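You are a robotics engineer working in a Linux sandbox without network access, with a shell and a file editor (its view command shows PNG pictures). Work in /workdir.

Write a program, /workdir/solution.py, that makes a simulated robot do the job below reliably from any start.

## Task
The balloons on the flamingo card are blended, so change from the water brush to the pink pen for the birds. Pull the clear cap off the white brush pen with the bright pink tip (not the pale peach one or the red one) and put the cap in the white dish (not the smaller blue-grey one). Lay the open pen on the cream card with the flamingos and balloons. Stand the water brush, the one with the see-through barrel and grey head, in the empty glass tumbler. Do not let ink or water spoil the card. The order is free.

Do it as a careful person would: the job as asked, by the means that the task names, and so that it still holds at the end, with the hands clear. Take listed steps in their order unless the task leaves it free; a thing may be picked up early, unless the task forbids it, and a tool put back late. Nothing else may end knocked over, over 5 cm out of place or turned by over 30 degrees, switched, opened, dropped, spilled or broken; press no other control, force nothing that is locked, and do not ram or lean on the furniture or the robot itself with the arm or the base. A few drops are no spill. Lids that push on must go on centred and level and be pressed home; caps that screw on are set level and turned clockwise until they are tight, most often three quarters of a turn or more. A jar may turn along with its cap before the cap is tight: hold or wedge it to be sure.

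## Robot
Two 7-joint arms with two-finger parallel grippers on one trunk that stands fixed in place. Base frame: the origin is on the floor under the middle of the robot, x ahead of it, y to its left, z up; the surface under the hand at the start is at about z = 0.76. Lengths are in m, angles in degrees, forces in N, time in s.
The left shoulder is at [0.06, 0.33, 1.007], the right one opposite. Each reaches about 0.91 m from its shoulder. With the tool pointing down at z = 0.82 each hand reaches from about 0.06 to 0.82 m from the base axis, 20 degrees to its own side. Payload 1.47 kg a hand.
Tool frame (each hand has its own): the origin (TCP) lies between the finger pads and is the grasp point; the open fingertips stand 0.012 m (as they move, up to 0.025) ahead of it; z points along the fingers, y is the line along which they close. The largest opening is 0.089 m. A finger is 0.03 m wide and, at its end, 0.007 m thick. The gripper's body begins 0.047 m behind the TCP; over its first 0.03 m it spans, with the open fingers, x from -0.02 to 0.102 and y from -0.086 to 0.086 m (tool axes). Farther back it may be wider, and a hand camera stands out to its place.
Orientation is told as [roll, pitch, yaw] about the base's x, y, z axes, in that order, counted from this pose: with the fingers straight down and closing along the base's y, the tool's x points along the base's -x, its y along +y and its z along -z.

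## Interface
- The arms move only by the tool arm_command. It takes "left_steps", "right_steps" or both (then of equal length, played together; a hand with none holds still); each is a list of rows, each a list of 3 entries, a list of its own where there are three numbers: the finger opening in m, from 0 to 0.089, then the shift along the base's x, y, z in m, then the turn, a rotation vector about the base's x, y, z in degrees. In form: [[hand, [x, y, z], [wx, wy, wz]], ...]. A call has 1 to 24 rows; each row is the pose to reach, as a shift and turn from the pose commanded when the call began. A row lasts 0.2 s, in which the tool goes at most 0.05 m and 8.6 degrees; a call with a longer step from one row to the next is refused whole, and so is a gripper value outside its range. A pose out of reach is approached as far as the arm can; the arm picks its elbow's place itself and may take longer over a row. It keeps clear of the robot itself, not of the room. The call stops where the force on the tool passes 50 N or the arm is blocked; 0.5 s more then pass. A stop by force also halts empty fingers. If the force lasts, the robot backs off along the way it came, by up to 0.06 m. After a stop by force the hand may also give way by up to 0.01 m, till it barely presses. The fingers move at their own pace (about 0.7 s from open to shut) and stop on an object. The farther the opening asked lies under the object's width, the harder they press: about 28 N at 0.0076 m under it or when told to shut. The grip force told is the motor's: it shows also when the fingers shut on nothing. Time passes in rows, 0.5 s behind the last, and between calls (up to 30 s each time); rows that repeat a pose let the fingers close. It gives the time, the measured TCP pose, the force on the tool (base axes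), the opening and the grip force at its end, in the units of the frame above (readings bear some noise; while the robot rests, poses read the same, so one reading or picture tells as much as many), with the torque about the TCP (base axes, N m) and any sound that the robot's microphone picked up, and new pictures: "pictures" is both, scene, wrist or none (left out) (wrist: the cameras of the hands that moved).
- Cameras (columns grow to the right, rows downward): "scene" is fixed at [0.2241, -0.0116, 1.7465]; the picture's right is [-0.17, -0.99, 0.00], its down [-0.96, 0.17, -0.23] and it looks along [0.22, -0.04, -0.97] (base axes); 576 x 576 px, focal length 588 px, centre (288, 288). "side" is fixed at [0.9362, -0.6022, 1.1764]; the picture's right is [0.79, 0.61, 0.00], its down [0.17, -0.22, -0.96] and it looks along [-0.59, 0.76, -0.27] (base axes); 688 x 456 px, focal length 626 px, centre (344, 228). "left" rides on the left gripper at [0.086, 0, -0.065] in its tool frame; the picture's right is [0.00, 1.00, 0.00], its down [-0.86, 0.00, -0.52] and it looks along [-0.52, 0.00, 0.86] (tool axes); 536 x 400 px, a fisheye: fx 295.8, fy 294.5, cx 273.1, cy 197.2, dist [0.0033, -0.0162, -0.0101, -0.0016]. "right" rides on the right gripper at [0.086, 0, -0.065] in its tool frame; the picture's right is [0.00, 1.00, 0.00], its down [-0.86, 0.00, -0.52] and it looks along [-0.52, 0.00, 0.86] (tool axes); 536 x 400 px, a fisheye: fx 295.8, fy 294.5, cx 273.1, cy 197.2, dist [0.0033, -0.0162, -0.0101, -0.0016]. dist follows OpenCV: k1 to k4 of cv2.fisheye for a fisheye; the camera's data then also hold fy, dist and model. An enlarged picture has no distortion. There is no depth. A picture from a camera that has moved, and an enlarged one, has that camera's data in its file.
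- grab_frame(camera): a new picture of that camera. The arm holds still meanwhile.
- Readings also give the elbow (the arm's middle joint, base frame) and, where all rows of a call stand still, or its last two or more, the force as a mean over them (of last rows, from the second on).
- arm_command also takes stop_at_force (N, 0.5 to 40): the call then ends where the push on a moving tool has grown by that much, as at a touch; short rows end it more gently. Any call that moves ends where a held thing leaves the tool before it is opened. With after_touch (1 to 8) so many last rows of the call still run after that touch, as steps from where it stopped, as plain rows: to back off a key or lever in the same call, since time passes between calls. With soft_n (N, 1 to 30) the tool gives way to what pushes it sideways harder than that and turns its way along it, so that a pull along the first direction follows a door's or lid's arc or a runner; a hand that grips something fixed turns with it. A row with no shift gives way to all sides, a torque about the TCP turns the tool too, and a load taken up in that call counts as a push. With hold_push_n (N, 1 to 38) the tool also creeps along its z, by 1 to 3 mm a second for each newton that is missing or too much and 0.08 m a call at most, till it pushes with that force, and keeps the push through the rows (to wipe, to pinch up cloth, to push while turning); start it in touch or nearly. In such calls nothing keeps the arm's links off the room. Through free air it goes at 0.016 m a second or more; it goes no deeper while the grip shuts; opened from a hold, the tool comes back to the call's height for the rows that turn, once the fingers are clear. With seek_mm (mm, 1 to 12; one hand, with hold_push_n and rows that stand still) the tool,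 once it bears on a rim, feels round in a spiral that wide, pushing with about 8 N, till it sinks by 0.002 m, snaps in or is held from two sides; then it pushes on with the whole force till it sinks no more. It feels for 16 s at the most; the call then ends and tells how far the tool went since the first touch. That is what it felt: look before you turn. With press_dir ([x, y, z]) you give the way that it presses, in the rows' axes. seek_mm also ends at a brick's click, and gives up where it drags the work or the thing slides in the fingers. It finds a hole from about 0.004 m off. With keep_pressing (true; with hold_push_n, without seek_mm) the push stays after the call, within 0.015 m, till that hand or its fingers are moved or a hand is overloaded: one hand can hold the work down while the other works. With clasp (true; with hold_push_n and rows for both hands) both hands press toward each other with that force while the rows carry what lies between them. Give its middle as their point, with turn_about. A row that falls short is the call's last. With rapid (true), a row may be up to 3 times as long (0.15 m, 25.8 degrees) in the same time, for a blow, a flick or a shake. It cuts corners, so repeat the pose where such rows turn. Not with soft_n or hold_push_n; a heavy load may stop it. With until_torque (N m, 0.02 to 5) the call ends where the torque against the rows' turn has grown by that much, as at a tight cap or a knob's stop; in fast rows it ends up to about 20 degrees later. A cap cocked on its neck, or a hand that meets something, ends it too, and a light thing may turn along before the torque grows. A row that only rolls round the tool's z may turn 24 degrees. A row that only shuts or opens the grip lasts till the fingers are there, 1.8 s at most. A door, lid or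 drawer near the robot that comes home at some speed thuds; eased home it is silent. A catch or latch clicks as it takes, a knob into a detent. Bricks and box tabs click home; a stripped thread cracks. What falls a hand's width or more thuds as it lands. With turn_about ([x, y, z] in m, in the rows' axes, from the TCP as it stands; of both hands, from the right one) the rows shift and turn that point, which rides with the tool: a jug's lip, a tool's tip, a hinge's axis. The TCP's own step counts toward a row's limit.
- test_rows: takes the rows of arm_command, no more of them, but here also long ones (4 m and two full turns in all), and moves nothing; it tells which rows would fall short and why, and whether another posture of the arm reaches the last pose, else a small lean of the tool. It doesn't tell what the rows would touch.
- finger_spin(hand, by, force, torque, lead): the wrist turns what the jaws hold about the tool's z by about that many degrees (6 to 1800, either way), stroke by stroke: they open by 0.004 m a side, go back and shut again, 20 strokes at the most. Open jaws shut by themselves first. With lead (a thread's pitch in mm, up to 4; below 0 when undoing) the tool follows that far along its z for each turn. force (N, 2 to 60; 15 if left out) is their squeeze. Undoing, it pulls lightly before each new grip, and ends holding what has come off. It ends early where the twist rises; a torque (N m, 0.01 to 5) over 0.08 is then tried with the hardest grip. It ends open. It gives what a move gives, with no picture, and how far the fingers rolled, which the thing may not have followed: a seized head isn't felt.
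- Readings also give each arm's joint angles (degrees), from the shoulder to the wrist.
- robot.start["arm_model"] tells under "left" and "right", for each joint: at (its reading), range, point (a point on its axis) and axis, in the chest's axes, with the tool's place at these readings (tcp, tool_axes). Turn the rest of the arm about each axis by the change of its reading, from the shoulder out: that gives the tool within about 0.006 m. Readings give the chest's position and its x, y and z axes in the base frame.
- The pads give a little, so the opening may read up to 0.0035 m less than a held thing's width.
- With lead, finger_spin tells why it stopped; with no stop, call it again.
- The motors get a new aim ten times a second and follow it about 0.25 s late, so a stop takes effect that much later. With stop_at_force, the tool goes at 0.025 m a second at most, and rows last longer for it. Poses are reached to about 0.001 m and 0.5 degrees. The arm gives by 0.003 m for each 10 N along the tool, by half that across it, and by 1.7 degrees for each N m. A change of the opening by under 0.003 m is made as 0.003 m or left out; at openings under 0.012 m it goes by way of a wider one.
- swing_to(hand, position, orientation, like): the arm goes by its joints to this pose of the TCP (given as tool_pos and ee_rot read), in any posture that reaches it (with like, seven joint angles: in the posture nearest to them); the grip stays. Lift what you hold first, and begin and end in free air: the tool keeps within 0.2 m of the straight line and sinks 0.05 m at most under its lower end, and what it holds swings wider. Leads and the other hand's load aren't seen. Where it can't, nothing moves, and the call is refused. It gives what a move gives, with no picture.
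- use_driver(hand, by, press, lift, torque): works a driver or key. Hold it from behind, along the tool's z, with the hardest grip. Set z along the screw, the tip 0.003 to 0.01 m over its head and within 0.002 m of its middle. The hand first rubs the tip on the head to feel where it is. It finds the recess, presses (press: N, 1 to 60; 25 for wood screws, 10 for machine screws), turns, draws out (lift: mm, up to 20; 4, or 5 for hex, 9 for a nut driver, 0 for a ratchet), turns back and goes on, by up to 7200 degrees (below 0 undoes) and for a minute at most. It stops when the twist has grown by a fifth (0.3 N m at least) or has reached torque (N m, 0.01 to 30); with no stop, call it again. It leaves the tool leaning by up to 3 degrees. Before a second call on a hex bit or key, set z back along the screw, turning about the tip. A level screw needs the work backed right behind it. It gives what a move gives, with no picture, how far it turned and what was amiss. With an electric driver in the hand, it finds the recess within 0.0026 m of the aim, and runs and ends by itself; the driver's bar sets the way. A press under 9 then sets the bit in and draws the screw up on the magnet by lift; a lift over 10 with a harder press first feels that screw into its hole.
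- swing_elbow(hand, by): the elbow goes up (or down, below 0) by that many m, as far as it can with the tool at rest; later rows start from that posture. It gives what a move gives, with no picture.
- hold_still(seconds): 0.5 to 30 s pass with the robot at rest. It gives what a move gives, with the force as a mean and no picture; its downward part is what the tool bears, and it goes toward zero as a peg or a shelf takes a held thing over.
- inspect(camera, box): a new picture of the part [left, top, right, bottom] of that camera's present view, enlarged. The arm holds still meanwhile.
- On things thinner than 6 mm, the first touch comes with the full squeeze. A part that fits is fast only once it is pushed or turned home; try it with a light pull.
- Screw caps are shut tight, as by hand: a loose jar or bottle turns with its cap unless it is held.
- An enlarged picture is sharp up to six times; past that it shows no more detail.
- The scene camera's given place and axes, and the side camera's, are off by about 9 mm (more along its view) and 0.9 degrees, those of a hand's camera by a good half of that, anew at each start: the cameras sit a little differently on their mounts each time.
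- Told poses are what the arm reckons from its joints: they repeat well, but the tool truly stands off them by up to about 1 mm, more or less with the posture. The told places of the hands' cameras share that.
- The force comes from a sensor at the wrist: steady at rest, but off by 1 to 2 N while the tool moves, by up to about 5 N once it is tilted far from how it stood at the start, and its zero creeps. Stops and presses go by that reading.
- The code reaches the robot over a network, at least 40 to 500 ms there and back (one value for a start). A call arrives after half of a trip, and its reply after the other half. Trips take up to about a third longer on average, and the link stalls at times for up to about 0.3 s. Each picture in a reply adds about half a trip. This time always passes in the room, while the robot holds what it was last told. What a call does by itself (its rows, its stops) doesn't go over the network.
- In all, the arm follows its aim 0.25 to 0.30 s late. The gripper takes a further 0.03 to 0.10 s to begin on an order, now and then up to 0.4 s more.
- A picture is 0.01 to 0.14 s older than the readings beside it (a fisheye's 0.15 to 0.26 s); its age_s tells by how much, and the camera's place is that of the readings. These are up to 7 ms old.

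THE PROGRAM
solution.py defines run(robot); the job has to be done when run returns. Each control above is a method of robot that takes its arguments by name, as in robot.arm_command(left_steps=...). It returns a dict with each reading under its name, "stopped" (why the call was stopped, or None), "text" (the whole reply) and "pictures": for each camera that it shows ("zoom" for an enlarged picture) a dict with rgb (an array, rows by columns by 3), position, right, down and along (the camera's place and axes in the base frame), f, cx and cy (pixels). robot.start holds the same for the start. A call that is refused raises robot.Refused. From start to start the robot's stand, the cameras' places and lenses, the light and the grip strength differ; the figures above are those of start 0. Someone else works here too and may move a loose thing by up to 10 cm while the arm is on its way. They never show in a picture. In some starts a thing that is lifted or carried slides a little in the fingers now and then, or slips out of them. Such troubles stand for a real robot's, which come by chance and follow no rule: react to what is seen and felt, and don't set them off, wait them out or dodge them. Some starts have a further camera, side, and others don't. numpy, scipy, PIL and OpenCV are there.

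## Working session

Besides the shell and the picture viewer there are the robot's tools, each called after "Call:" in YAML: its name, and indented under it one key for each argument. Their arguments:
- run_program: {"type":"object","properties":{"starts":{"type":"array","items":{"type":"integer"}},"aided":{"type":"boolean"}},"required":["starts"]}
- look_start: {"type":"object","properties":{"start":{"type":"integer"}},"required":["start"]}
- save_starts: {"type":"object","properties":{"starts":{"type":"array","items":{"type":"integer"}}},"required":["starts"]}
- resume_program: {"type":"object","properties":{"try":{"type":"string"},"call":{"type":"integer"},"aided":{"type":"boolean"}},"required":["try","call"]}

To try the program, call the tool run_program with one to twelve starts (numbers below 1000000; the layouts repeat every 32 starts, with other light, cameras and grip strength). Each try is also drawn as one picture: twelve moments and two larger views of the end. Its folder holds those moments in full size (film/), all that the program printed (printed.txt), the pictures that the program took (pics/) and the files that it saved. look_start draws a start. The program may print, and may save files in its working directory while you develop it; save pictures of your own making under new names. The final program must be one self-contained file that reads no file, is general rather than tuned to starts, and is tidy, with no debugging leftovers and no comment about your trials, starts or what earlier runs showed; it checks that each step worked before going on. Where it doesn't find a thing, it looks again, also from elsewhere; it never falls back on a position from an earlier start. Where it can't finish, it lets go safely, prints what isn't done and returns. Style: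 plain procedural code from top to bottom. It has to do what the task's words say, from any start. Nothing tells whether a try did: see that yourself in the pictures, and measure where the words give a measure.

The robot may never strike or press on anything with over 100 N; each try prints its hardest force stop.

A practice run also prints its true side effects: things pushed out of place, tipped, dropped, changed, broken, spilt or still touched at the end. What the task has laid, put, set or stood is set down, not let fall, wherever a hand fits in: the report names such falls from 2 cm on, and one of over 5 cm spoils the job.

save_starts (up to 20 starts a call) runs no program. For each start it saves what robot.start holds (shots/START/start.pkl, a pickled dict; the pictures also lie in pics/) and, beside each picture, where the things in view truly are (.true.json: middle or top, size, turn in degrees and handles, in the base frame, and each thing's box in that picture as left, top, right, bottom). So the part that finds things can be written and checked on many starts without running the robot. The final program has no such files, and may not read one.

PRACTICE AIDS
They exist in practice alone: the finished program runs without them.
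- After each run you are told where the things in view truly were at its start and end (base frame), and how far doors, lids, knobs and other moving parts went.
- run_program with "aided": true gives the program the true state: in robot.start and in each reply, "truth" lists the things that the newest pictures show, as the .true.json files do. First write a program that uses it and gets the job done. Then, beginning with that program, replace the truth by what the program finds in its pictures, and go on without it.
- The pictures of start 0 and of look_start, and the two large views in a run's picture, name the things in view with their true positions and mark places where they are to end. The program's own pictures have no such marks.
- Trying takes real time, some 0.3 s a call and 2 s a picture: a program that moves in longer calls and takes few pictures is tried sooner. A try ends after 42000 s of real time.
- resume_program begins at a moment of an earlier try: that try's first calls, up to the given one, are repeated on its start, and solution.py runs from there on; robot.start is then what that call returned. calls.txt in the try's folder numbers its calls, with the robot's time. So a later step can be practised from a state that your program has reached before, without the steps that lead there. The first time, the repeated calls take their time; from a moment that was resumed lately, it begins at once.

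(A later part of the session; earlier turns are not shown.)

Call:
run_program:
  starts: [1,2,3,4,5,6,7,8,9,10,11,12]
  aided: true

```text
start 1: the program ran to its end; ended at 103 s after 52 calls; force stops 0; side effects: none; picture: runs/007_start1/film.png
truly, at the start (base frame, m): foxglove brush pen middle [0.434, 0.044, 0.765], turned -90.0 degrees; flamingo card middle [0.769, 0.002, 0.765], its own corners [[0.707, 0.035, 0.765], [0.718, -0.047, 0.765], [0.83, -0.031, 0.765], [0.819, 0.05, 0.765]], 100% lying open; water brush middle [0.665, -0.105, 0.813], turned -90.0 degrees; tumbler middle [0.525, -0.19, 0.806], turned -90.0 degrees; brush head middle [0.665, -0.105, 0.881], turned -90.0 degrees; pen cap middle [0.38, 0.055, 0.766], turned -90.0 degrees; bead dish middle [0.525, 0.21, 0.776], turned -90.0 degrees; blank white card middle [0.667, -0.266, 0.765], its own corners [[0.625, -0.322, 0.765], [0.707, -0.323, 0.765], [0.709, -0.21, 0.765], [0.627, -0.209, 0.765]], 100% lying open
truly, at the end (base frame, m): foxglove brush pen middle [0.769, 0.003, 0.77], turned -165.0 degrees; flamingo card middle [0.769, 0.002, 0.765], its own corners [[0.707, 0.035, 0.765], [0.718, -0.047, 0.765], [0.83, -0.031, 0.765], [0.819, 0.05, 0.765]], 100% lying open; water brush middle [0.525, -0.189, 0.82], turned -94.0 degrees; tumbler middle [0.525, -0.19, 0.806], turned -90.0 degrees; brush head middle [0.525, -0.189, 0.888], turned -94.0 degrees; bead dish middle [0.525, 0.21, 0.776], turned -90.0 degrees; pen cap middle [0.527, 0.212, 0.772], turned 140.0 degrees; gift box middle [0.685, 0.43, 0.776], turned -94.0 degrees; pen cap middle [0.696, 0.1, 0.771], turned -103.0 degrees; pen cap middle [0.686, 0.146, 0.771], turned -105.0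 degrees; pen cap middle [0.703, 0.154, 0.771], turned 72.0 degrees; melon brush pen middle [0.749, 0.086, 0.77], turned -103.0 degrees; blue card middle [0.685, 0.285, 0.76], its own corners [[0.626, 0.322, 0.76], [0.631, 0.24, 0.76], [0.744, 0.248, 0.76], [0.739, 0.33, 0.76]], 100% lying open; harbour brush pen middle [0.739, 0.13, 0.77], turned -105.0 degrees
0.1 -0.   0.8] [ 7.6 20.   0.1] F [-0.2, -0.3, -0.1] o 0.0099 27.1 [ 44.  65. -33.  52.  21.  53.  29.]
over card [('pen', [0.768, 0.003, 0.806], 90, 90.0), ('cap', [0.391, -0.066, 0.809], 88, 110.0)]
  t 74.6 left err [-0.   0.2 -0.4] [ 7.6 20.   0.1] F [-0.2, -0.7, -0.1] o 0.0099 27.0 [ 43.  67. -32.  52.  21.  49.  30.]
down [('pen', [0.769, 0.003, 0.771], 90, 90.0), ('card', [0.769, 0.002, 0.765], None, None), ('cap', [0.391, -0.066, 0.809], 88, 110.0)]
  jaws left 0.016 0.0161 0.0 [0.0, -0.4, 0.2] None
open [('pen', [0.769, 0.003, 0.77], 90, -165.0), ('card', [0.769, 0.002, 0.765], None, None), ('cap', [0.391, -0.066, 0.809], 88, 111.0)]
  t 78.3 left err [ 0.2 -0.4  0. ] [ 7.7 20.   0.2] F [0.0, -0.5, 0.0] o 0.0161 0.1 [ 43.  63. -32.  51.  20.  55.  30.]
off [('pen', [0.769, 0.003, 0.77], 90, -165.0), ('card', [0.769, 0.002, 0.765], None, None), ('cap', [0.391, -0.066, 0.809], 88, 111.0)]
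  t 81.5 left err [-0.7 -0.5 -0.4] [-0.1  0.2 -0.3] F [-0.5, -0.6, 0.2] o 0.0161 0.1 [ 51.   5. -44. 107.   4.  69.   6.]
  t 84.3 left err [0.6 1.  0.9] [40.2 -0.   0. ] F [0.2, -0.1, 0.6] o 0.0161 0.1 [ 33. -20. -57. 122. -18.  71.  24.]
  t 88.2 right err [ 0.9 -0.7  0.5] [49.4 24.9 -0.1] F [0.8, -0.6, -0.2] o 0.0121 27.1 [ 82.  50. -43.  87.  53.  36. -31.]
over dish [('pen', [0.769, 0.003, 0.77], 90, -165.0), ('cap', [0.527, 0.211, 0.823], 88, 137.0)]
  t 89.4 right err [-1.4  0.5 -0.3] [49.5 24.9  0. ] F [0.2, -0.4, -0.1] o 0.0121 27.0 [ 82.  50. -43.  87.  53.  36. -31.]
over dish [('pen', [0.769, 0.003, 0.77], 90, -165.0), ('cap', [0.525, 0.213, 0.823], 88, 137.0)]
   EXTRA ["stopped in row 3 (right hand): the force on the tool changed by as much as was asked; the commanded pose now lies on the row's l
  t 96.2 right err [ 0.2  0.1 10.8] [49.5 25.2 -0.3] F [0.3, -0.4, -0.3] o 0.0121 27.1 [ 80.  54. -39.  87.  55.  31. -33.]
down [('cap', [0.527, 0.212, 0.779], 88, 137.0)]
[0.5252 0.2101 0.7958]
  jaws right 0.02 0.0205 0.1 [0.5, -0.1, -0.2] None
open [('cap', [0.527, 0.212, 0.772], 91, 140.0)]
  t 99.6 right err [ 0.  -0.3 -0.3] [49.1 25.   0.1] F [0.2, -0.5, -0.8] o 0.0205 0.1 [ 82.  46. -44.  86.  48.  38. -27.]
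off [('pen', [0.769, 0.003, 0.77], 90, -165.0), ('cap', [0.527, 0.212, 0.772], 91, 140.0)]
  t 102.5 right err [ 0.4  0.1 -0.4] [40.   0.1  0.4] F [-0.1, 0.0, 0.1] o 0.0205 0.0 [136.  10. -97. 109.  11.  72.  -4.]
end [('pen', [0.769, 0.003, 0.77], 90, -165.0), ('cap', [0.527, 0.212, 0.772], 91, 140.0), ('brush', [0.525, -0.189, 0.82], 0, -94.0)]

start 2: the program ran to its end; ended at 105 s after 52 calls; force stops 0; side effects: none; picture: runs/007_start2/film.png
truly, at the start (base frame, m): foxglove brush pen middle [0.384, 0.044, 0.765], turned -90.0 degrees; flamingo card middle [0.719, 0.002, 0.765], its own corners [[0.657, 0.035, 0.765], [0.668, -0.047, 0.765], [0.78, -0.031, 0.765], [0.769, 0.05, 0.765]], 100% lying open; water brush middle [0.615, -0.105, 0.813], turned -90.0 degrees; tumbler middle [0.475, -0.19, 0.806], turned -90.0 degrees; brush head middle [0.615, -0.105, 0.881], turned -90.0 degrees; blank white card middle [0.617, -0.266, 0.765], its own corners [[0.575, -0.322, 0.765], [0.657, -0.323, 0.765], [0.659, -0.21, 0.765], [0.577, -0.209, 0.765]], 100% lying open; pen cap middle [0.33, 0.055, 0.766], turned -90.0 degrees; bead dish middle [0.475, 0.21, 0.776], turned -90.0 degrees; sponge middle [0.63, -0.425, 0.776]; terry cloth middle [0.744, -0.168, 0.772], its own corners [[0.756, -0.073, 0.768], [0.729, -0.219, 0.768], [0.731, -0.302, 0.772], [0.704, -0.091, 0.781]], 52% lying open; pen cap middle [0.636, 0.146, 0.771], turned -105.0 degrees; pen cap middle [0.646, 0.1, 0.771], turned -103.0 degrees
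truly, at the end (base frame, m): foxglove brush pen middle [0.719, 0.002, 0.77], turned -167.0 degrees; flamingo card middle [0.719, 0.002, 0.765], its own corners [[0.657, 0.035, 0.765], [0.668, -0.047, 0.765], [0.78, -0.031, 0.765], [0.769, 0.05, 0.765]], 100% lying open; water brush middle [0.476, -0.191, 0.82], turned -94.0 degrees; tumbler middle [0.475, -0.19, 0.806], turned -90.0 degrees; brush head middle [0.476, -0.191, 0.888], turned -94.0 degrees; gift box lid middle [0.635, 0.43, 0.788], turned -94.0 degrees; bead dish middle [0.475, 0.21, 0.776], turned -90.0 degrees; pen cap middle [0.478, 0.215, 0.772], turned 144.0 degrees; gift box middle [0.635, 0.43, 0.776], turned -94.0 degrees; pen cap middle [0.646, 0.1, 0.771], turned -103.0 degrees; pen cap middle [0.636, 0.146, 0.771], turned -105.0 degrees; pen cap middle [0.653, 0.154, 0.771], turned 72.0 degrees; melon brush pen middle [0.699, 0.086, 0.77], turned -103.0 degrees; rubber stamp middle [0.755, 0.51, 0.772], turned -86.0 degrees; harbour brush pen middle [0.689, 0.13, 0.77], turned -105.0 degrees; blue card middle [0.635, 0.285, 0.76], its own corners [[0.576, 0.322, 0.76], [0.581, 0.24, 0.76], [0.694, 0.248, 0.76], [0.689, 0.33, 0.76]], 100% lying open
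]
  t 73.1 left err [ 1.1  0.5 -0.4] [ 7.6 20.2 -0.3] F [0.1, 0.1, 0.0] o 0.0099 22.9 [ 44.  50. -21.  75.   5.  41.  37.]
over card [('pen', [0.721, 0.003, 0.806], 90, 97.0), ('cap', [0.342, -0.065, 0.811], 88, 111.0)]
  t 76.0 left err [-1.1 -0.3  0.8] [ 7.5 19.9  0.4] F [0.0, 0.0, 0.0] o 0.0099 22.9 [ 44.  53. -20.  75.   5.  39.  38.]
down [('pen', [0.719, 0.002, 0.773], 90, 94.0), ('card', [0.719, 0.002, 0.765], None, None), ('cap', [0.342, -0.065, 0.811], 88, 111.0)]
  jaws left 0.016 0.0161 0.1 [0.1, 0.3, 0.1] None
open [('pen', [0.719, 0.002, 0.77], 90, -167.0), ('card', [0.719, 0.002, 0.765], None, None), ('cap', [0.342, -0.065, 0.811], 88, 111.0)]
  t 79.7 left err [-0.1  0.1 -0.6] [ 7.6 19.7 -0.1] F [0.2, 0.3, 0.1] o 0.0161 0.0 [ 45.  49. -23.  74.   6.  44.  36.]
off [('pen', [0.719, 0.002, 0.77], 90, -167.0), ('card', [0.719, 0.002, 0.765], None, None), ('cap', [0.342, -0.065, 0.811], 88, 111.0)]
  t 83.5 left err [ 0.2 -0.4  0. ] [ 0.5  0.4 -0.1] F [-0.1, 0.2, -0.1] o 0.0161 0.0 [ 35.   4. -26. 107.   2.  69.   8.]
  t 86.3 left err [-0.2 -0.1 -0.2] [39.8 -0.5  0.1] F [0.0, 0.1, 0.0] o 0.0161 0.2 [ 17. -14. -44. 122. -10.  69.  17.]
  t 90.2 right err [0.3 0.1 0.3] [52.4 25.  -0.1] F [0.4, 0.8, 1.0] o 0.012 22.8 [ 84.  42. -36.  97.  45.  28. -29.]
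over dish [('pen', [0.719, 0.002, 0.77], 90, -167.0), ('cap', [0.478, 0.215, 0.823], 88, 140.0)]
  t 91.5 right err [-0.5  0.2  0.3] [52.4 25.   0. ] F [0.4, 1.0, 0.7] o 0.012 23.1 [ 84.  42. -36.  97.  45.  28. -29.]
over dish [('pen', [0.719, 0.002, 0.77], 90, -167.0), ('cap', [0.477, 0.215, 0.823], 88, 140.0)]
   EXTRA ["stopped in row 3 (right hand): the force on the tool changed by as much as was asked; the commanded pose now lies on the row's l
  t 98.3 right err [ 0.2 -0.2 11.4] [52.4 25.4  0.2] F [0.7, 0.9, 1.1] o 0.012 23.0 [ 80.  45. -30.  97.  49.  23. -32.]
down [('cap', [0.478, 0.214, 0.779], 88, 140.0)]
[0.4752 0.2098 0.7964]
  jaws right 0.02 0.0205 0.1 [0.5, 1.0, 1.0] None
open [('cap', [0.478, 0.215, 0.772], 91, 144.0)]
  t 101.7 right err [-1.1  0.1  0. ] [52.5 24.9 -0.2] F [0.6, 0.9, 0.9] o 0.0205 0.2 [ 84.  37. -38.  97.  39.  32. -25.]
off [('pen', [0.719, 0.002, 0.77], 90, -167.0), ('cap', [0.478, 0.215, 0.772], 91, 144.0)]
  t 104.4 right err [ 0.3  0.2 -0.6] [40.1  0.1  0.2] F [0.1, 0.4, 0.4] o 0.0205 0.2 [105.  -2. -60. 109.  -1.  72.   5.]
end [('pen', [0.719, 0.002, 0.77], 90, -167.0), ('cap', [0.478, 0.215, 0.772], 91, 144.0), ('brush', [0.476, -0.191, 0.82], 0, -94.0)]

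start 3: the program ran to its end; ended at 94 s after 52 calls; force stops 0; side effects: none; picture: runs/007_start3/film.png
truly, at the start (base frame, m): foxglove brush pen middle [0.434, 0.144, 0.765], turned -90.0 degrees; flamingo card middle [0.769, 0.102, 0.765], its own corners [[0.707, 0.135, 0.765], [0.718, 0.053, 0.765], [0.83, 0.069, 0.765], [0.819, 0.15, 0.765]], 100% lying open; water brush middle [0.665, -0.005, 0.813], turned -90.0 degrees; tumbler middle [0.525, -0.09, 0.806], turned -90.0 degrees; pen cap middle [0.38, 0.155, 0.766], turned -90.0 degrees; brush head middle [0.665, -0.005, 0.881], turned -90.0 degrees; bead dish middle [0.525, 0.31, 0.776], turned -90.0 degrees
truly, at the end (base frame, m): foxglove brush pen middle [0.769, 0.101, 0.77], turned -161.0 degrees; flamingo card middle [0.769, 0.102, 0.765], its own corners [[0.707, 0.135, 0.765], [0.718, 0.053, 0.765], [0.83, 0.069, 0.765], [0.819, 0.15, 0.765]], 100% lying open; water brush middle [0.525, -0.089, 0.82], turned -91.0 degrees; tumbler middle [0.525, -0.09, 0.806], turned -90.0 degrees; brush head middle [0.525, -0.089, 0.888], turned -91.0 degrees; gift box lid middle [0.685, 0.53, 0.788], turned -94.0 degrees; pen cap middle [0.527, 0.312, 0.772], turned 146.0 degrees; bead dish middle [0.525, 0.31, 0.776], turned -90.0 degrees; gift box middle [0.685, 0.53, 0.776], turned -94.0 degrees; blue card middle [0.685, 0.385, 0.76], its own corners [[0.626, 0.422, 0.76], [0.631, 0.34, 0.76], [0.744, 0.348, 0.76], [0.739, 0.43, 0.76]], 100% lying open; blank white card middle [0.667, -0.166, 0.765], its own corners [[0.625, -0.222, 0.765], [0.707, -0.223, 0.765], [0.709, -0.11, 0.765], [0.627, -0.109, 0.765]], 100% lying open; pen cap middle [0.696, 0.2, 0.771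], turned -103.0 degrees; rubber stamp middle [0.805, 0.535, 0.772], turned -91.0 degrees
65.5 left err [-0.3  0.8  0.1] [ 8.  20.1 -0.1] F [0.0, 0.4, -0.1] o 0.01 27.9 [ 31.  49. -16.  75.   3.  39.  29.]
over card [('pen', [0.769, 0.103, 0.806], 90, 105.0), ('cap', [0.389, 0.035, 0.809], 89, 113.0)]
  t 68.0 left err [ 0.4 -0.4 -0.5] [ 7.5 20.1 -0.1] F [0.3, 0.3, -0.5] o 0.01 27.8 [ 31.  53. -15.  75.   3.  36.  29.]
down [('pen', [0.77, 0.102, 0.772], 90, 104.0), ('card', [0.769, 0.102, 0.765], None, None), ('cap', [0.389, 0.035, 0.809], 89, 113.0)]
  jaws left 0.016 0.016 0.0 [0.0, 0.2, -0.4] None
open [('pen', [0.769, 0.101, 0.77], 90, -161.0), ('card', [0.769, 0.102, 0.765], None, None), ('cap', [0.389, 0.035, 0.809], 89, 113.0)]
  t 71.1 left err [-0.2 -0.1  0.5] [ 7.4 19.8  0.1] F [0.2, 0.2, -0.6] o 0.016 0.1 [ 31.  48. -15.  74.   2.  42.  28.]
off [('pen', [0.769, 0.101, 0.77], 90, -161.0), ('card', [0.769, 0.102, 0.765], None, None), ('cap', [0.389, 0.035, 0.809], 89, 113.0)]
  t 74.4 left err [ 0.3  0.3 -0.5] [ 0.5  0.3 -0.2] F [0.1, 0.1, -0.1] o 0.016 0.1 [ 24.   4. -16. 107.   1.  69.   9.]
  t 77.0 left err [ 0.2 -0.7 -0.4] [39.8  0.1 -0.1] F [0.0, -0.1, -0.3] o 0.016 0.0 [  7. -13. -36. 123.  -8.  68.  15.]
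  t 80.8 right err [0.3 0.  1.3] [54.  25.2 -0.2] F [-0.3, -0.2, 0.0] o 0.0125 28.0 [ 70.  62. -31.  57.  36.  43. -16.]
over dish [('pen', [0.769, 0.101, 0.77], 90, -161.0), ('cap', [0.527, 0.312, 0.824], 89, 143.0)]
  t 81.8 right err [-0.3 -0.1 -0.1] [54.  25.2 -0.1] F [-0.4, -0.1, -0.1] o 0.0125 28.2 [ 70.  62. -31.  57.  36.  43. -16.]
over dish [('pen', [0.769, 0.101, 0.77], 90, -161.0), ('cap', [0.526, 0.312, 0.822], 89, 143.0)]
   EXTRA ["stopped in row 3 (right hand): the force on the tool changed by as much as was asked; the commanded pose now lies on the row's l
  t 88.2 right err [ 0.2  0.4 11.3] [54.  25.   0.4] F [-0.6, 0.1, 0.4] o 0.0125 28.1 [ 69.  66. -28.  56.  37.  39. -16.]
down [('cap', [0.526, 0.313, 0.779], 89, 143.0)]
[0.5252 0.3104 0.7963]
  jaws right 0.02 0.0205 0.1 [-0.6, -0.4, 0.7] None
open [('cap', [0.527, 0.312, 0.772], 91, 146.0)]
  t 91.0 right err [-0.4 -1.  -0.8] [53.9 24.9 -0.3] F [-0.2, -0.1, -0.4] o 0.0205 0.1 [ 70.  59. -30.  56.  33.  47. -14.]
off [('pen', [0.769, 0.101, 0.77], 90, -161.0), ('cap', [0.527, 0.312, 0.772], 91, 146.0)]
  t 94.1 right err [-0.1  0.4  0.1] [40.2 -0.1  0.2] F [0.2, 0.1, 0.3] o 0.0205 0.0 [ 95.  -1. -50. 109.  -1.  72.   5.]
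end [('pen', [0.769, 0.101, 0.77], 90, -161.0), ('cap', [0.527, 0.312, 0.772], 91, 146.0), ('brush', [0.525, -0.089, 0.82], 0, -91.0)]

start 4: the program ran to its end; ended at 96 s after 51 calls; force stops 0; side effects: none; picture: runs/007_start4/film.png
truly, at the start (base frame, m): foxglove brush pen middle [0.434, 0.094, 0.765], turned -90.0 degrees; flamingo card middle [0.769, 0.052, 0.765], its own corners [[0.707, 0.085, 0.765], [0.718, 0.003, 0.765], [0.83, 0.019, 0.765], [0.819, 0.1, 0.765]], 100% lying open; water brush middle [0.665, -0.055, 0.813], turned -90.0 degrees; tumbler middle [0.525, -0.14, 0.806], turned -90.0 degrees; brush head middle [0.665, -0.055, 0.881], turned -90.0 degrees; pen cap middle [0.38, 0.105, 0.766], turned -90.0 degrees; blank white card middle [0.667, -0.216, 0.765], its own corners [[0.625, -0.272, 0.765], [0.707, -0.273, 0.765], [0.709, -0.16, 0.765], [0.627, -0.159, 0.765]], 100% lying open; sponge middle [0.68, -0.375, 0.776]; bead dish middle [0.525, 0.26, 0.776], turned -90.0 degrees
truly, at the end (base frame, m): foxglove brush pen middle [0.569, 0.316, 0.788], turned 113.0 degrees; flamingo card middle [0.769, 0.052, 0.765], its own corners [[0.707, 0.085, 0.765], [0.718, 0.003, 0.765], [0.83, 0.019, 0.765], [0.819, 0.1, 0.765]], 100% lying open; water brush middle [0.525, -0.141, 0.82], turned -92.0 degrees; tumbler middle [0.525, -0.14, 0.806], turned -90.0 degrees; brush head middle [0.525, -0.141, 0.888], turned -92.0 degrees; gift box lid middle [0.685, 0.48, 0.788], turned -94.0 degrees; pen cap middle [0.538, 0.275, 0.806], turned 113.0 degrees; gift box middle [0.685, 0.48, 0.776], turned -94.0 degrees; bead dish middle [0.525, 0.26, 0.776], turned -90.0 degrees; pen cap middle [0.696,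 0.15, 0.771], turned -103.0 degrees; blue card middle [0.685, 0.335, 0.76], its own corners [[0.626, 0.372, 0.76], [0.631, 0.29, 0.76], [0.744, 0.298, 0.76], [0.739, 0.38, 0.76]], 100% lying open; pen cap middle [0.686, 0.196, 0.771], turned -105.0 degrees; blank white card middle [0.667, -0.216, 0.765], its own corners [[0.625, -0.272, 0.765], [0.707, -0.273, 0.765], [0.709, -0.16, 0.765], [0.627, -0.159, 0.765]], 100% lying open; pen cap middle [0.703, 0.204, 0.771], turned 72.0 degrees; rubber stamp middle [0.805, 0.56, 0.772], turned -86.0 degrees
 9.  45.  29.]
over card [('pen', [0.443, 0.032, 0.798], 85, 79.0), ('cap', [0.395, 0.004, 0.803], 85, 80.0)]
  t 71.6 left err [-0.7 -0.2  0.5] [ 7.8 20.3 -0.1] F [-0.4, 0.1, -0.3] o 0.0 22.9 [ 38.  58. -21.  67.  10.  40.  30.]
down [('pen', [0.443, 0.032, 0.798], 85, 79.0), ('card', [0.769, 0.052, 0.765], None, None), ('cap', [0.395, 0.004, 0.803], 85, 80.0)]
  jaws left 0.016 0.016 0.0 [-0.4, 0.0, -0.4] None
open [('pen', [0.443, 0.032, 0.798], 85, 79.0), ('card', [0.769, 0.052, 0.765], None, None), ('cap', [0.395, 0.004, 0.803], 85, 80.0)]
  t 75.2 left err [-0.  -0.  -0.1] [ 7.6 19.7 -0.3] F [-0.3, -0.1, -0.4] o 0.016 0.1 [ 38.  54. -23.  65.  11.  47.  28.]
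off [('pen', [0.443, 0.032, 0.798], 85, 79.0), ('card', [0.769, 0.052, 0.765], None, None), ('cap', [0.395, 0.004, 0.803], 85, 80.0)]
  t 78.3 left err [0.1 0.4 0.4] [0.  0.2 0. ] F [-0.2, -0.1, 0.0] o 0.016 0.0 [ 35.   4. -27. 107.   2.  69.   8.]
  t 81.0 left err [ 0.4 -0.5 -1.2] [40.1 -0.3  0.3] F [-0.2, -0.4, -0.3] o 0.016 0.1 [ 17. -14. -44. 122. -11.  69.  18.]
  t 85.7 right err [-0.2  0.8  0. ] [51.7 25.1 -0.1] F [0.0, 0.1, 0.2] o 0.0108 27.6 [ 70.  52. -25.  75.  31.  34. -17.]
over dish [('pen', [0.564, 0.313, 0.81], 84, 134.0), ('cap', [0.531, 0.27, 0.816], 84, 135.0)]
  t 86.7 right err [-1.   0.1 -0.2] [51.7 25.1 -0.1] F [-0.1, 0.1, 0.0] o 0.0108 28.1 [ 70.  51. -25.  76.  31.  34. -17.]
over dish [('pen', [0.564, 0.312, 0.81], 84, 135.0), ('cap', [0.53, 0.269, 0.816], 84, 135.0)]
   EXTRA ["stopped in row 12 (right hand): the force on the tool changed by as much as was asked; the commanded pose now lies on the row's 
  t 90.0 right err [ 0.   0.4 38.3] [51.6 25.3  0.3] F [0.3, 0.2, 1.3] o 0.0108 28.2 [ 69.  53. -24.  76.  32.  32. -18.]
MOVED down pen [0.564 0.312 0.81 ] [0.564, 0.313, 0.794] 136.0
down [('cap', [0.531, 0.269, 0.799], 85, 135.0)]
[0.525  0.2604 0.8233]
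  jaws right 0.02 0.02 0.1 [0.2, 0.2, 0.2] None
MOVED open pen [0.564 0.313 0.794] [0.569, 0.316, 0.788] 113.0
open [('cap', [0.538, 0.275, 0.806], 71, 113.0)]
  t 92.7 right err [-0.7 -0.1 -0.1] [52.  24.9 -0.2] F [0.1, 0.6, 0.4] o 0.02 0.0 [ 70.  48. -26.  75.  28.  38. -16.]
off [('pen', [0.569, 0.316, 0.788], 71, 113.0), ('cap', [0.538, 0.275, 0.806], 71, 113.0)]
  t 95.6 right err [-0.4  0.3 -0.1] [40.2  0.2 -0.1] F [0.1, 0.0, 0.0] o 0.02 0.0 [ 85.  -1. -41. 109.  -1.  71.   5.]
end [('pen', [0.569, 0.316, 0.788], 71, 113.0), ('cap', [0.538, 0.275, 0.806], 71, 113.0), ('brush', [0.525, -0.141, 0.82], 0, -92.0)]

start 5: the program ran to its end; ended at 128 s after 52 calls; force stops 0; side effects: none; picture: runs/007_start5/film.png
truly, at the start (base frame, m): foxglove brush pen middle [0.384, 0.094, 0.765], turned -90.0 degrees; flamingo card middle [0.719, 0.052, 0.765], its own corners [[0.657, 0.085, 0.765], [0.668, 0.004, 0.765], [0.78, 0.019, 0.765], [0.769, 0.1, 0.765]], 100% lying open; water brush middle [0.615, -0.055, 0.813], turned -90.0 degrees; tumbler middle [0.475, -0.14, 0.806], turned -90.0 degrees; pen cap middle [0.33, 0.105, 0.766], turned -90.0 degrees; bead dish middle [0.475, 0.26, 0.776], turned -90.0 degrees; brush head middle [0.615, -0.055, 0.881], turned -90.0 degrees; blank white card middle [0.617, -0.216, 0.765], its own corners [[0.575, -0.272, 0.765], [0.657, -0.273, 0.765], [0.659, -0.16, 0.765], [0.577, -0.159, 0.765]], 100% lying open; pen cap middle [0.636, 0.196, 0.771], turned -105.0 degrees; pen cap middle [0.646, 0.15, 0.771], turned -103.0 degrees
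truly, at the end (base frame, m): foxglove brush pen middle [0.719, 0.052, 0.77], turned -161.0 degrees; flamingo card middle [0.719, 0.052, 0.765], its own corners [[0.657, 0.085, 0.765], [0.668, 0.004, 0.765], [0.78, 0.019, 0.765], [0.769, 0.1, 0.765]], 100% lying open; water brush middle [0.475, -0.14, 0.82], turned -92.0 degrees; tumbler middle [0.475, -0.14, 0.806], turned -90.0 degrees; brush head middle [0.475, -0.14, 0.888], turned -92.0 degrees; pen cap middle [0.416, 0.106, 0.765], turned -71.0 degrees; gift box middle [0.635, 0.48, 0.776], turned -94.0 degrees; bead dish middle [0.476, 0.259, 0.776], turned -90.0 degrees; pen cap middle [0.646, 0.15, 0.771], turned -103.0 degrees; blue card middle [0.635, 0.335, 0.76], its own corners [[0.576, 0.372, 0.76], [0.581, 0.29, 0.76], [0.694, 0.298, 0.76], [0.689, 0.38, 0.76]], 100% lying open; pen cap middle [0.636, 0.196, 0.771], turned -105.0 degrees; blank white card middle [0.617, -0.216, 0.765], its own corners [[0.575, -0.272, 0.765], [0.657, -0.273, 0.765], [0.659, -0.16, 0.765], [0.577, -0.159, 0.765]], 100% lying open; pen cap middle [0.653, 0.204, 0.771], turned 72.0 degrees; melon brush pen middle [0.699, 0.136, 0.77], turned -103.0 degrees; harbour brush pen middle [0.688, 0.18, 0.77], turned -105.0 degrees; rubber stamp middle [0.755, 0.41, 0.772], turned -96.0 degrees
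 card [('pen', [0.72, 0.051, 0.807], 91, 81.0), ('cap', [0.34, -0.016, 0.809], 88, 110.0)]
  t 94.6 left err [-0.5  0.4 -0.7] [ 7.6 20.1 -0.1] F [0.8, 0.2, -0.7] o 0.0099 28.2 [ 35.  47. -12.  84.  -5.  33.  39.]
down [('pen', [0.719, 0.052, 0.772], 91, 87.0), ('card', [0.719, 0.052, 0.765], None, None), ('cap', [0.34, -0.016, 0.809], 88, 110.0)]
  jaws left 0.016 0.0161 0.0 [1.0, 0.1, -0.6] None
open [('pen', [0.719, 0.052, 0.77], 90, -161.0), ('card', [0.719, 0.052, 0.765], None, None), ('cap', [0.34, -0.016, 0.809], 88, 110.0)]
  t 99.2 left err [-0.6 -0.2  0. ] [ 7.6 20.1 -0.1] F [0.8, 0.1, -0.8] o 0.0161 0.1 [ 35.  42. -12.  84.  -5.  39.  38.]
off [('pen', [0.719, 0.052, 0.77], 90, -161.0), ('card', [0.719, 0.052, 0.765], None, None), ('cap', [0.34, -0.016, 0.809], 88, 110.0)]
  t 102.8 left err [-0.2 -0.2 -0.1] [ 0.  -0.1  0. ] F [-0.2, 0.2, -0.2] o 0.0161 0.0 [ 20.   4. -12. 107.   1.  69.   9.]
  t 106.0 left err [ 0.3  0.8 -0.2] [39.9 -0.2 -0.2] F [0.0, 0.1, 0.0] o 0.0161 0.0 [ -0. -12. -29. 122.  -6.  68.  13.]
   EXTRA ['stopped in row 9 (right hand): the held thing left the tool; the commanded pose is now the measured one']
  t 108.6 right err [ -65.8 -142.6   -8.7] [39.7 24.6 14.9] F [-0.1, -0.3, -0.6] o 0.0 23.3 [103.  31. -53. 122.  78.  29. -44.]
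over dish [('pen', [0.719, 0.052, 0.77], 90, -161.0), ('cap', [0.416, 0.106, 0.765], 91, -71.0)]
  t 111.8 right err [ 0.3 -0.2 -0.5] [55.  24.8  0. ] F [-0.2, 0.2, 0.5] o 0.0 22.5 [ 91.  56. -50.  83.  60.  41. -33.]
over dish [('pen', [0.719, 0.052, 0.77], 90, -161.0), ('cap', [0.416, 0.106, 0.765], 91, -71.0)]
   EXTRA ["stopped in row 4 (right hand): the force on the tool changed by as much as was asked; the commanded pose now lies on the row's l
  t 119.7 right err [-0.1  0.3 10.1] [55.  25.2  0.2] F [-0.2, 0.1, 0.3] o 0.0 22.4 [ 89.  60. -47.  83.  65.  37. -36.]
down [('cap', [0.416, 0.106, 0.765], 91, -71.0)]
[0.4749 0.2603 0.7951]
  jaws right 0.02 0.0196 0.0 [-0.4, 1.3, 2.0] None
open [('cap', [0.416, 0.106, 0.765], 91, -71.0)]
  t 123.9 right err [-0.7 -0.6 -1.3] [54.5 24.9  0.1] F [0.0, 0.1, -0.1] o 0.02 0.1 [ 93.  53. -54.  83.  58.  45. -30.]
off [('pen', [0.719, 0.052, 0.77], 90, -161.0), ('cap', [0.416, 0.106, 0.765], 91, -71.0)]
  t 127.3 right err [ 0.8  0.1 -0.1] [40.3  0.3 -0.2] F [-0.2, 0.0, -0.3] o 0.02 0.1 [129.  26. -98. 108.  26.  77. -17.]
end [('pen', [0.719, 0.052, 0.77], 90, -161.0), ('cap', [0.416, 0.106, 0.765], 91, -71.0), ('brush', [0.475, -0.14, 0.82], 0, -92.0)]

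start 6: the program ran to its end; ended at 117 s after 52 calls; force stops 0; side effects: none; picture: runs/007_start6/film.png
truly, at the start (base frame, m): foxglove brush pen middle [0.434, 0.044, 0.765], turned -90.0 degrees; flamingo card middle [0.769, 0.002, 0.765], its own corners [[0.707, 0.035, 0.765], [0.718, -0.047, 0.765], [0.83, -0.031, 0.765], [0.819, 0.05, 0.765]], 100% lying open; water brush middle [0.665, -0.105, 0.813], turned -90.0 degrees; tumbler middle [0.525, -0.19, 0.806], turned -90.0 degrees; brush head middle [0.665, -0.105, 0.881], turned -90.0 degrees; blank white card middle [0.667, -0.266, 0.765], its own corners [[0.625, -0.322, 0.765], [0.707, -0.323, 0.765], [0.709, -0.21, 0.765], [0.627, -0.209, 0.765]], 100% lying open; pen cap middle [0.38, 0.055, 0.766], turned -90.0 degrees; bead dish middle [0.525, 0.21, 0.776], turned -90.0 degrees; sponge middle [0.68, -0.425, 0.776]
truly, at the end (base frame, m): foxglove brush pen middle [0.777, 0.003, 0.77], turned 158.0 degrees; flamingo card middle [0.769, 0.002, 0.765], its own corners [[0.707, 0.035, 0.765], [0.718, -0.047, 0.765], [0.83, -0.031, 0.765], [0.819, 0.05, 0.765]], 100% lying open; water brush middle [0.522, -0.191, 0.82], turned -93.0 degrees; tumbler middle [0.525, -0.19, 0.806], turned -90.0 degrees; brush head middle [0.522, -0.191, 0.888], turned -93.0 degrees; bead dish middle [0.525, 0.21, 0.776], turned -90.0 degrees; pen cap middle [0.527, 0.211, 0.772], turned 140.0 degrees; gift box lid middle [0.685, 0.43, 0.788], turned -94.0 degrees; gift box middle [0.685, 0.43, 0.776], turned -94.0 degrees; pen cap middle [0.696, 0.1, 0.771], turned -103.0 degrees; pen cap middle [0.686, 0.146, 0.771], turned -105.0 degrees; pen cap middle [0.703, 0.154, 0.771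], turned 72.0 degrees; melon brush pen middle [0.749, 0.086, 0.77], turned -103.0 degrees; blue card middle [0.685, 0.285, 0.76], its own corners [[0.626, 0.322, 0.76], [0.631, 0.24, 0.76], [0.744, 0.248, 0.76], [0.739, 0.33, 0.76]], 100% lying open; harbour brush pen middle [0.739, 0.13, 0.77], turned -105.0 degrees

  t 82.9 left err [ 1.1 -0.   0.6] [ 7.5 19.8  0.1] F [0.3, -0.1, 0.4] o 0.0096 28.5 [ 43.  65. -32.  51.  20.  53.  30.]
over card [('pen', [0.779, 0.003, 0.807], 92, 48.0), ('cap', [0.39, -0.066, 0.809], 88, 111.0)]
  t 86.0 left err [-0.7  0.4 -0.4] [ 7.6 20.  -0.3] F [0.3, -0.1, 0.4] o 0.0096 28.2 [ 43.  67. -31.  54.  20.  48.  30.]
down [('pen', [0.777, 0.004, 0.773], 92, 58.0), ('card', [0.769, 0.002, 0.765], None, None), ('cap', [0.39, -0.066, 0.809], 88, 111.0)]
  jaws left 0.016 0.0156 0.0 [0.3, 0.0, 0.4] None
open [('pen', [0.777, 0.003, 0.77], 90, 158.0), ('card', [0.769, 0.002, 0.765], None, None), ('cap', [0.39, -0.066, 0.809], 88, 111.0)]
  t 90.4 left err [-0.4 -0.2  0.5] [ 7.9 20.2 -0.1] F [0.4, -0.1, -0.1] o 0.0156 0.1 [ 43.  63. -32.  52.  19.  54.  30.]
off [('pen', [0.777, 0.003, 0.77], 90, 158.0), ('card', [0.769, 0.002, 0.765], None, None), ('cap', [0.39, -0.066, 0.809], 88, 111.0)]
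  t 94.0 left err [-0.9 -0.4 -1.4] [-0.1  0.1  0.2] F [-0.2, -0.1, 0.0] o 0.0156 0.0 [ 50.   5. -42. 107.   4.  69.   7.]
  t 96.8 left err [0.9 0.  1.3] [40.  -0.2 -0.3] F [0.0, 0.2, 0.0] o 0.0156 0.2 [ 33. -20. -57. 122. -18.  71.  23.]
  t 100.9 right err [ 0.4 -0.4  0.7] [49.3 24.9 -0.1] F [0.1, -0.4, 0.2] o 0.0124 28.0 [ 83.  51. -44.  87.  54.  36. -31.]
over dish [('pen', [0.777, 0.003, 0.77], 90, 158.0), ('cap', [0.526, 0.211, 0.824], 88, 137.0)]
  t 102.4 right err [ 0.2 -0.6  0.2] [49.2 24.9  0. ] F [0.0, -0.2, 0.2] o 0.0124 27.2 [ 83.  51. -44.  87.  54.  36. -31.]
over dish [('pen', [0.777, 0.003, 0.77], 90, 158.0), ('cap', [0.526, 0.211, 0.824], 88, 137.0)]
   EXTRA ["stopped in row 3 (right hand): the force on the tool changed by as much as was asked; the commanded pose now lies on the row's l
  t 109.8 right err [-0.3  0.6 10.8] [49.2 24.9  0. ] F [0.0, 0.4, 0.5] o 0.0116 27.8 [ 80.  54. -40.  86.  56.  32. -33.]
down [('cap', [0.526, 0.212, 0.778], 87, 136.0)]
[0.5247 0.2106 0.7958]
  jaws right 0.02 0.0196 0.0 [0.2, 0.1, 0.2] None
open [('cap', [0.527, 0.211, 0.772], 91, 140.0)]
  t 113.6 right err [-1.  -0.1 -0.3] [49.3 25.1 -0.1] F [0.4, 0.3, -0.2] o 0.0196 0.0 [ 83.  47. -45.  87.  49.  39. -28.]
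off [('pen', [0.777, 0.003, 0.77], 90, 158.0), ('cap', [0.527, 0.211, 0.772], 91, 140.0)]
  t 116.9 right err [0.4 0.  0.2] [39.8  0.1  0. ] F [-0.1, 0.0, 0.2] o 0.0196 0.0 [136.  10. -97. 109.  11.  72.  -4.]
end [('pen', [0.777, 0.003, 0.77], 90, 158.0), ('cap', [0.527, 0.211, 0.772], 91, 140.0), ('brush', [0.522, -0.191, 0.82], 0, -93.0)]

start 7: the program ran to its end; ended at 91 s after 52 calls; force stops 0; side effects: none; picture: runs/007_start7/film.png
truly, at the start (base frame, m): foxglove brush pen middle [0.384, 0.044, 0.765], turned -90.0 degrees; flamingo card middle [0.719, 0.002, 0.765], its own corners [[0.657, 0.035, 0.765], [0.668, -0.047, 0.765], [0.78, -0.031, 0.765], [0.769, 0.05, 0.765]], 100% lying open; water brush middle [0.615, -0.105, 0.813], turned -90.0 degrees; tumbler middle [0.475, -0.19, 0.806], turned -90.0 degrees; pen cap middle [0.33, 0.055, 0.766], turned -90.0 degrees; bead dish middle [0.475, 0.21, 0.776], turned -90.0 degrees; brush head middle [0.615, -0.105, 0.881], turned -90.0 degrees; pen cap middle [0.636, 0.146, 0.771], turned -105.0 degrees; pen cap middle [0.646, 0.1, 0.771], turned -103.0 degrees
truly, at the end (base frame, m): foxglove brush pen middle [0.718, -0.001, 0.77], turned 175.0 degrees; flamingo card middle [0.719, 0.002, 0.765], its own corners [[0.657, 0.035, 0.765], [0.668, -0.047, 0.765], [0.78, -0.031, 0.765], [0.769, 0.05, 0.765]], 100% lying open; water brush middle [0.476, -0.19, 0.82], turned -93.0 degrees; tumbler middle [0.475, -0.19, 0.806], turned -90.0 degrees; brush head middle [0.476, -0.19, 0.888], turned -93.0 degrees; pen cap middle [0.48, 0.2, 0.772], turned -53.0 degrees; bead dish middle [0.475, 0.21, 0.776], turned -90.0 degrees; gift box middle [0.635, 0.43, 0.776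], turned -94.0 degrees; pen cap middle [0.646, 0.1, 0.771], turned -103.0 degrees; pen cap middle [0.636, 0.146, 0.771], turned -105.0 degrees; pen cap middle [0.653, 0.154, 0.771], turned 72.0 degrees; melon brush pen middle [0.699, 0.086, 0.77], turned -103.0 degrees; harbour brush pen middle [0.689, 0.13, 0.77], turned -105.0 degrees; blue card middle [0.635, 0.285, 0.76], its own corners [[0.576, 0.322, 0.76], [0.581, 0.24, 0.76], [0.694, 0.248, 0.76], [0.689, 0.33, 0.76]], 100% lying open; lagoon brush pen middle [0.706, 0.137, 0.77], turned 72.0 degrees; blank white card middle [0.617, -0.266, 0.765], its own corners [[0.575, -0.322, 0.765], [0.657, -0.323, 0.765], [0.659, -0.21, 0.765], [0.577, -0.209, 0.765]], 100% lying open
pen', [0.718, -0.001, 0.773], 90, 93.0), ('card', [0.719, 0.002, 0.765], None, None), ('cap', [0.339, -0.068, 0.808], 89, 112.0)]
  jaws left 0.016 0.016 0.0 [0.3, 0.3, 0.4] None
open [('pen', [0.718, -0.001, 0.77], 90, 175.0), ('card', [0.719, 0.002, 0.765], None, None), ('cap', [0.339, -0.068, 0.808], 89, 112.0)]
  t 71.5 left err [0.4 0.4 0.6] [ 7.6 20.  -0.1] F [0.2, 0.3, 0.0] o 0.016 0.1 [ 46.  49. -24.  74.   7.  44.  36.]
off [('pen', [0.718, -0.001, 0.77], 90, 175.0), ('card', [0.719, 0.002, 0.765], None, None), ('cap', [0.339, -0.068, 0.808], 89, 112.0)]
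  t 74.4 left err [-0.7 -0.2 -0.1] [-0.1  0.2  0.1] F [0.2, 0.0, 0.3] o 0.016 0.0 [ 36.   4. -27. 107.   2.  69.   8.]
  t 77.1 left err [-0.3  0.1 -0.3] [40.  -0.2  0.1] F [-0.3, -0.2, 0.1] o 0.016 0.0 [ 18. -15. -45. 122. -11.  69.  18.]
   EXTRA ['right : row 16 (row 16: joint 1 at its end (1 is at the shoulder); short by 0.011 m and 1.0 degrees)']
  t 81.3 right err [ -3.5 -10.5  -0.2] [51.4 24.9  1.2] F [0.0, -0.7, -0.4] o 0.0124 27.8 [ 175.  -87.  -88.   97. -103.   72.   43.]
over dish [('pen', [0.718, -0.001, 0.77], 90, 175.0), ('cap', [0.473, 0.201, 0.823], 89, 140.0)]
   EXTRA ['right : row 1 (row 1: joint 1 at its end (1 is at the shoulder); short by 0.011 m and 2.0 degrees)']
  t 82.3 right err [ -3.8 -10.3   0.1] [51.5 24.9  1.2] F [-0.1, -0.7, -0.6] o 0.0124 27.9 [ 175.  -87.  -88.   97. -102.   72.   43.]
over dish [('pen', [0.718, -0.001, 0.77], 90, 175.0), ('cap', [0.472, 0.201, 0.824], 89, 140.0)]
   EXTRA ['right : row 5 (row 5: joint 1 at its end (1 is at the shoulder); short by 0.003 m and 0.0 degrees)']
  t 85.8 right err [ -0.5 -11.   40.8] [51.5 25.3  1.1] F [0.0, 0.0, -0.3] o 0.0124 27.9 [ 175.  -86.  -91.   97. -102.   69.   44.]
down [('cap', [0.476, 0.2, 0.809], 89, 140.0)]
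[0.4745 0.199  0.8258]
  jaws right 0.02 0.0204 0.2 [-0.4, -0.4, -0.5] None
open [('cap', [0.48, 0.2, 0.772], 91, -53.0)]
   EXTRA ['right : row 1 (row 1: joint 1 at its end (1 is at the shoulder); short by 0.015 m and 1.0 degrees)']
  t 88.1 right err [  0.4 -11.5 -51.1] [51.1 25.3  1.1] F [0.0, -0.6, -0.4] o 0.0204 0.1 [ 175.  -86.  -91.   97. -102.   69.   44.]
off [('pen', [0.718, -0.001, 0.77], 90, 175.0), ('cap', [0.48, 0.2, 0.772], 91, -53.0)]
  t 90.7 right err [-0.3 -0.2  1.1] [40.3  0.3  0. ] F [0.2, -0.1, -0.1] o 0.0204 0.1 [156. -69. -66. 104. -62. 107.  48.]
end [('pen', [0.718, -0.001, 0.77], 90, 175.0), ('cap', [0.48, 0.2, 0.772], 91, -53.0), ('brush', [0.476, -0.19, 0.82], 0, -93.0)]

start 8: the program ran to its end; ended at 106 s after 52 calls; force stops 0; side effects: none; picture: runs/007_start8/film.png
truly, at the start (base frame, m): foxglove brush pen middle [0.434, 0.144, 0.765], turned -90.0 degrees; flamingo card middle [0.769, 0.102, 0.765], its own corners [[0.707, 0.135, 0.765], [0.718, 0.053, 0.765], [0.83, 0.069, 0.765], [0.819, 0.15, 0.765]], 100% lying open; water brush middle [0.665, -0.005, 0.813], turned -90.0 degrees; tumbler middle [0.525, -0.09, 0.806], turned -90.0 degrees; pen cap middle [0.38, 0.155, 0.766], turned -90.0 degrees; bead dish middle [0.525, 0.31, 0.776], turned -90.0 degrees; brush head middle [0.665, -0.005, 0.881], turned -90.0 degrees; pen cap middle [0.686, 0.246, 0.771], turned -105.0 degrees; pen cap middle [0.696, 0.2, 0.771], turned -103.0 degrees; pen cap middle [0.703, 0.254, 0.771], turned 72.0 degrees; blue card middle [0.685, 0.385, 0.76], its own corners [[0.626, 0.422, 0.76], [0.631, 0.34, 0.76], [0.744, 0.348, 0.76], [0.739, 0.43, 0.76]], 100% lying open
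truly, at the end (base frame, m): foxglove brush pen middle [0.774, 0.102, 0.77], turned -166.0 degrees; flamingo card middle [0.769, 0.102, 0.765], its own corners [[0.707, 0.135, 0.765], [0.718, 0.053, 0.765], [0.83, 0.069, 0.765], [0.819, 0.15, 0.765]], 100% lying open; water brush middle [0.525, -0.091, 0.82], turned -90.0 degrees; tumbler middle [0.525, -0.09, 0.806], turned -90.0 degrees; brush head middle [0.525, -0.091, 0.888], turned -90.0 degrees; gift box lid middle [0.685, 0.53, 0.788], turned -94.0 degrees; pen cap middle [0.526, 0.313, 0.772], turned 146.0 degrees; bead dish middle [0.525, 0.31, 0.776], turned -90.0 degrees; gift box middle [0.685, 0.53, 0.776], turned -94.0 degrees; blue card middle [0.685, 0.385, 0.76], its own corners [[0.626, 0.422, 0.76], [0.631, 0.34, 0.76], [0.744, 0.348, 0.76], [0.739, 0.43, 0.76]], 100% lying open; blank white card middle [0.667, -0.166, 0.765], its own corners [[0.625, -0.222, 0.765], [0.707, -0.223, 0.765], [0.709, -0.11, 0.765], [0.627, -0.109, 0.765]], 100% lying open; pen cap middle [0.696, 0.2, 0.771], turned -103.0 degrees; rubber stamp middle [0.805, 0.535, 0.772], turned -91.0 degrees
 [-0.1 -0.9  0.9] [ 7.7 20.   0. ] F [-0.6, 0.2, 0.1] o 0.01 23.9 [ 173.  -58. -135.   70.  -59.   55.   57.]
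over card [('pen', [0.774, 0.101, 0.811], 90, -155.0), ('cap', [0.39, 0.036, 0.81], 88, 105.0)]
  t 76.2 left err [0.5 0.8 0. ] [ 7.7 20.   0. ] F [-0.4, 0.5, 0.3] o 0.01 24.7 [ 172.  -63. -133.   70.  -65.   54.   59.]
down [('pen', [0.775, 0.103, 0.777], 90, -156.0), ('card', [0.769, 0.102, 0.765], None, None), ('cap', [0.39, 0.036, 0.81], 88, 106.0)]
  jaws left 0.016 0.016 0.1 [-0.6, 0.1, 0.2] None
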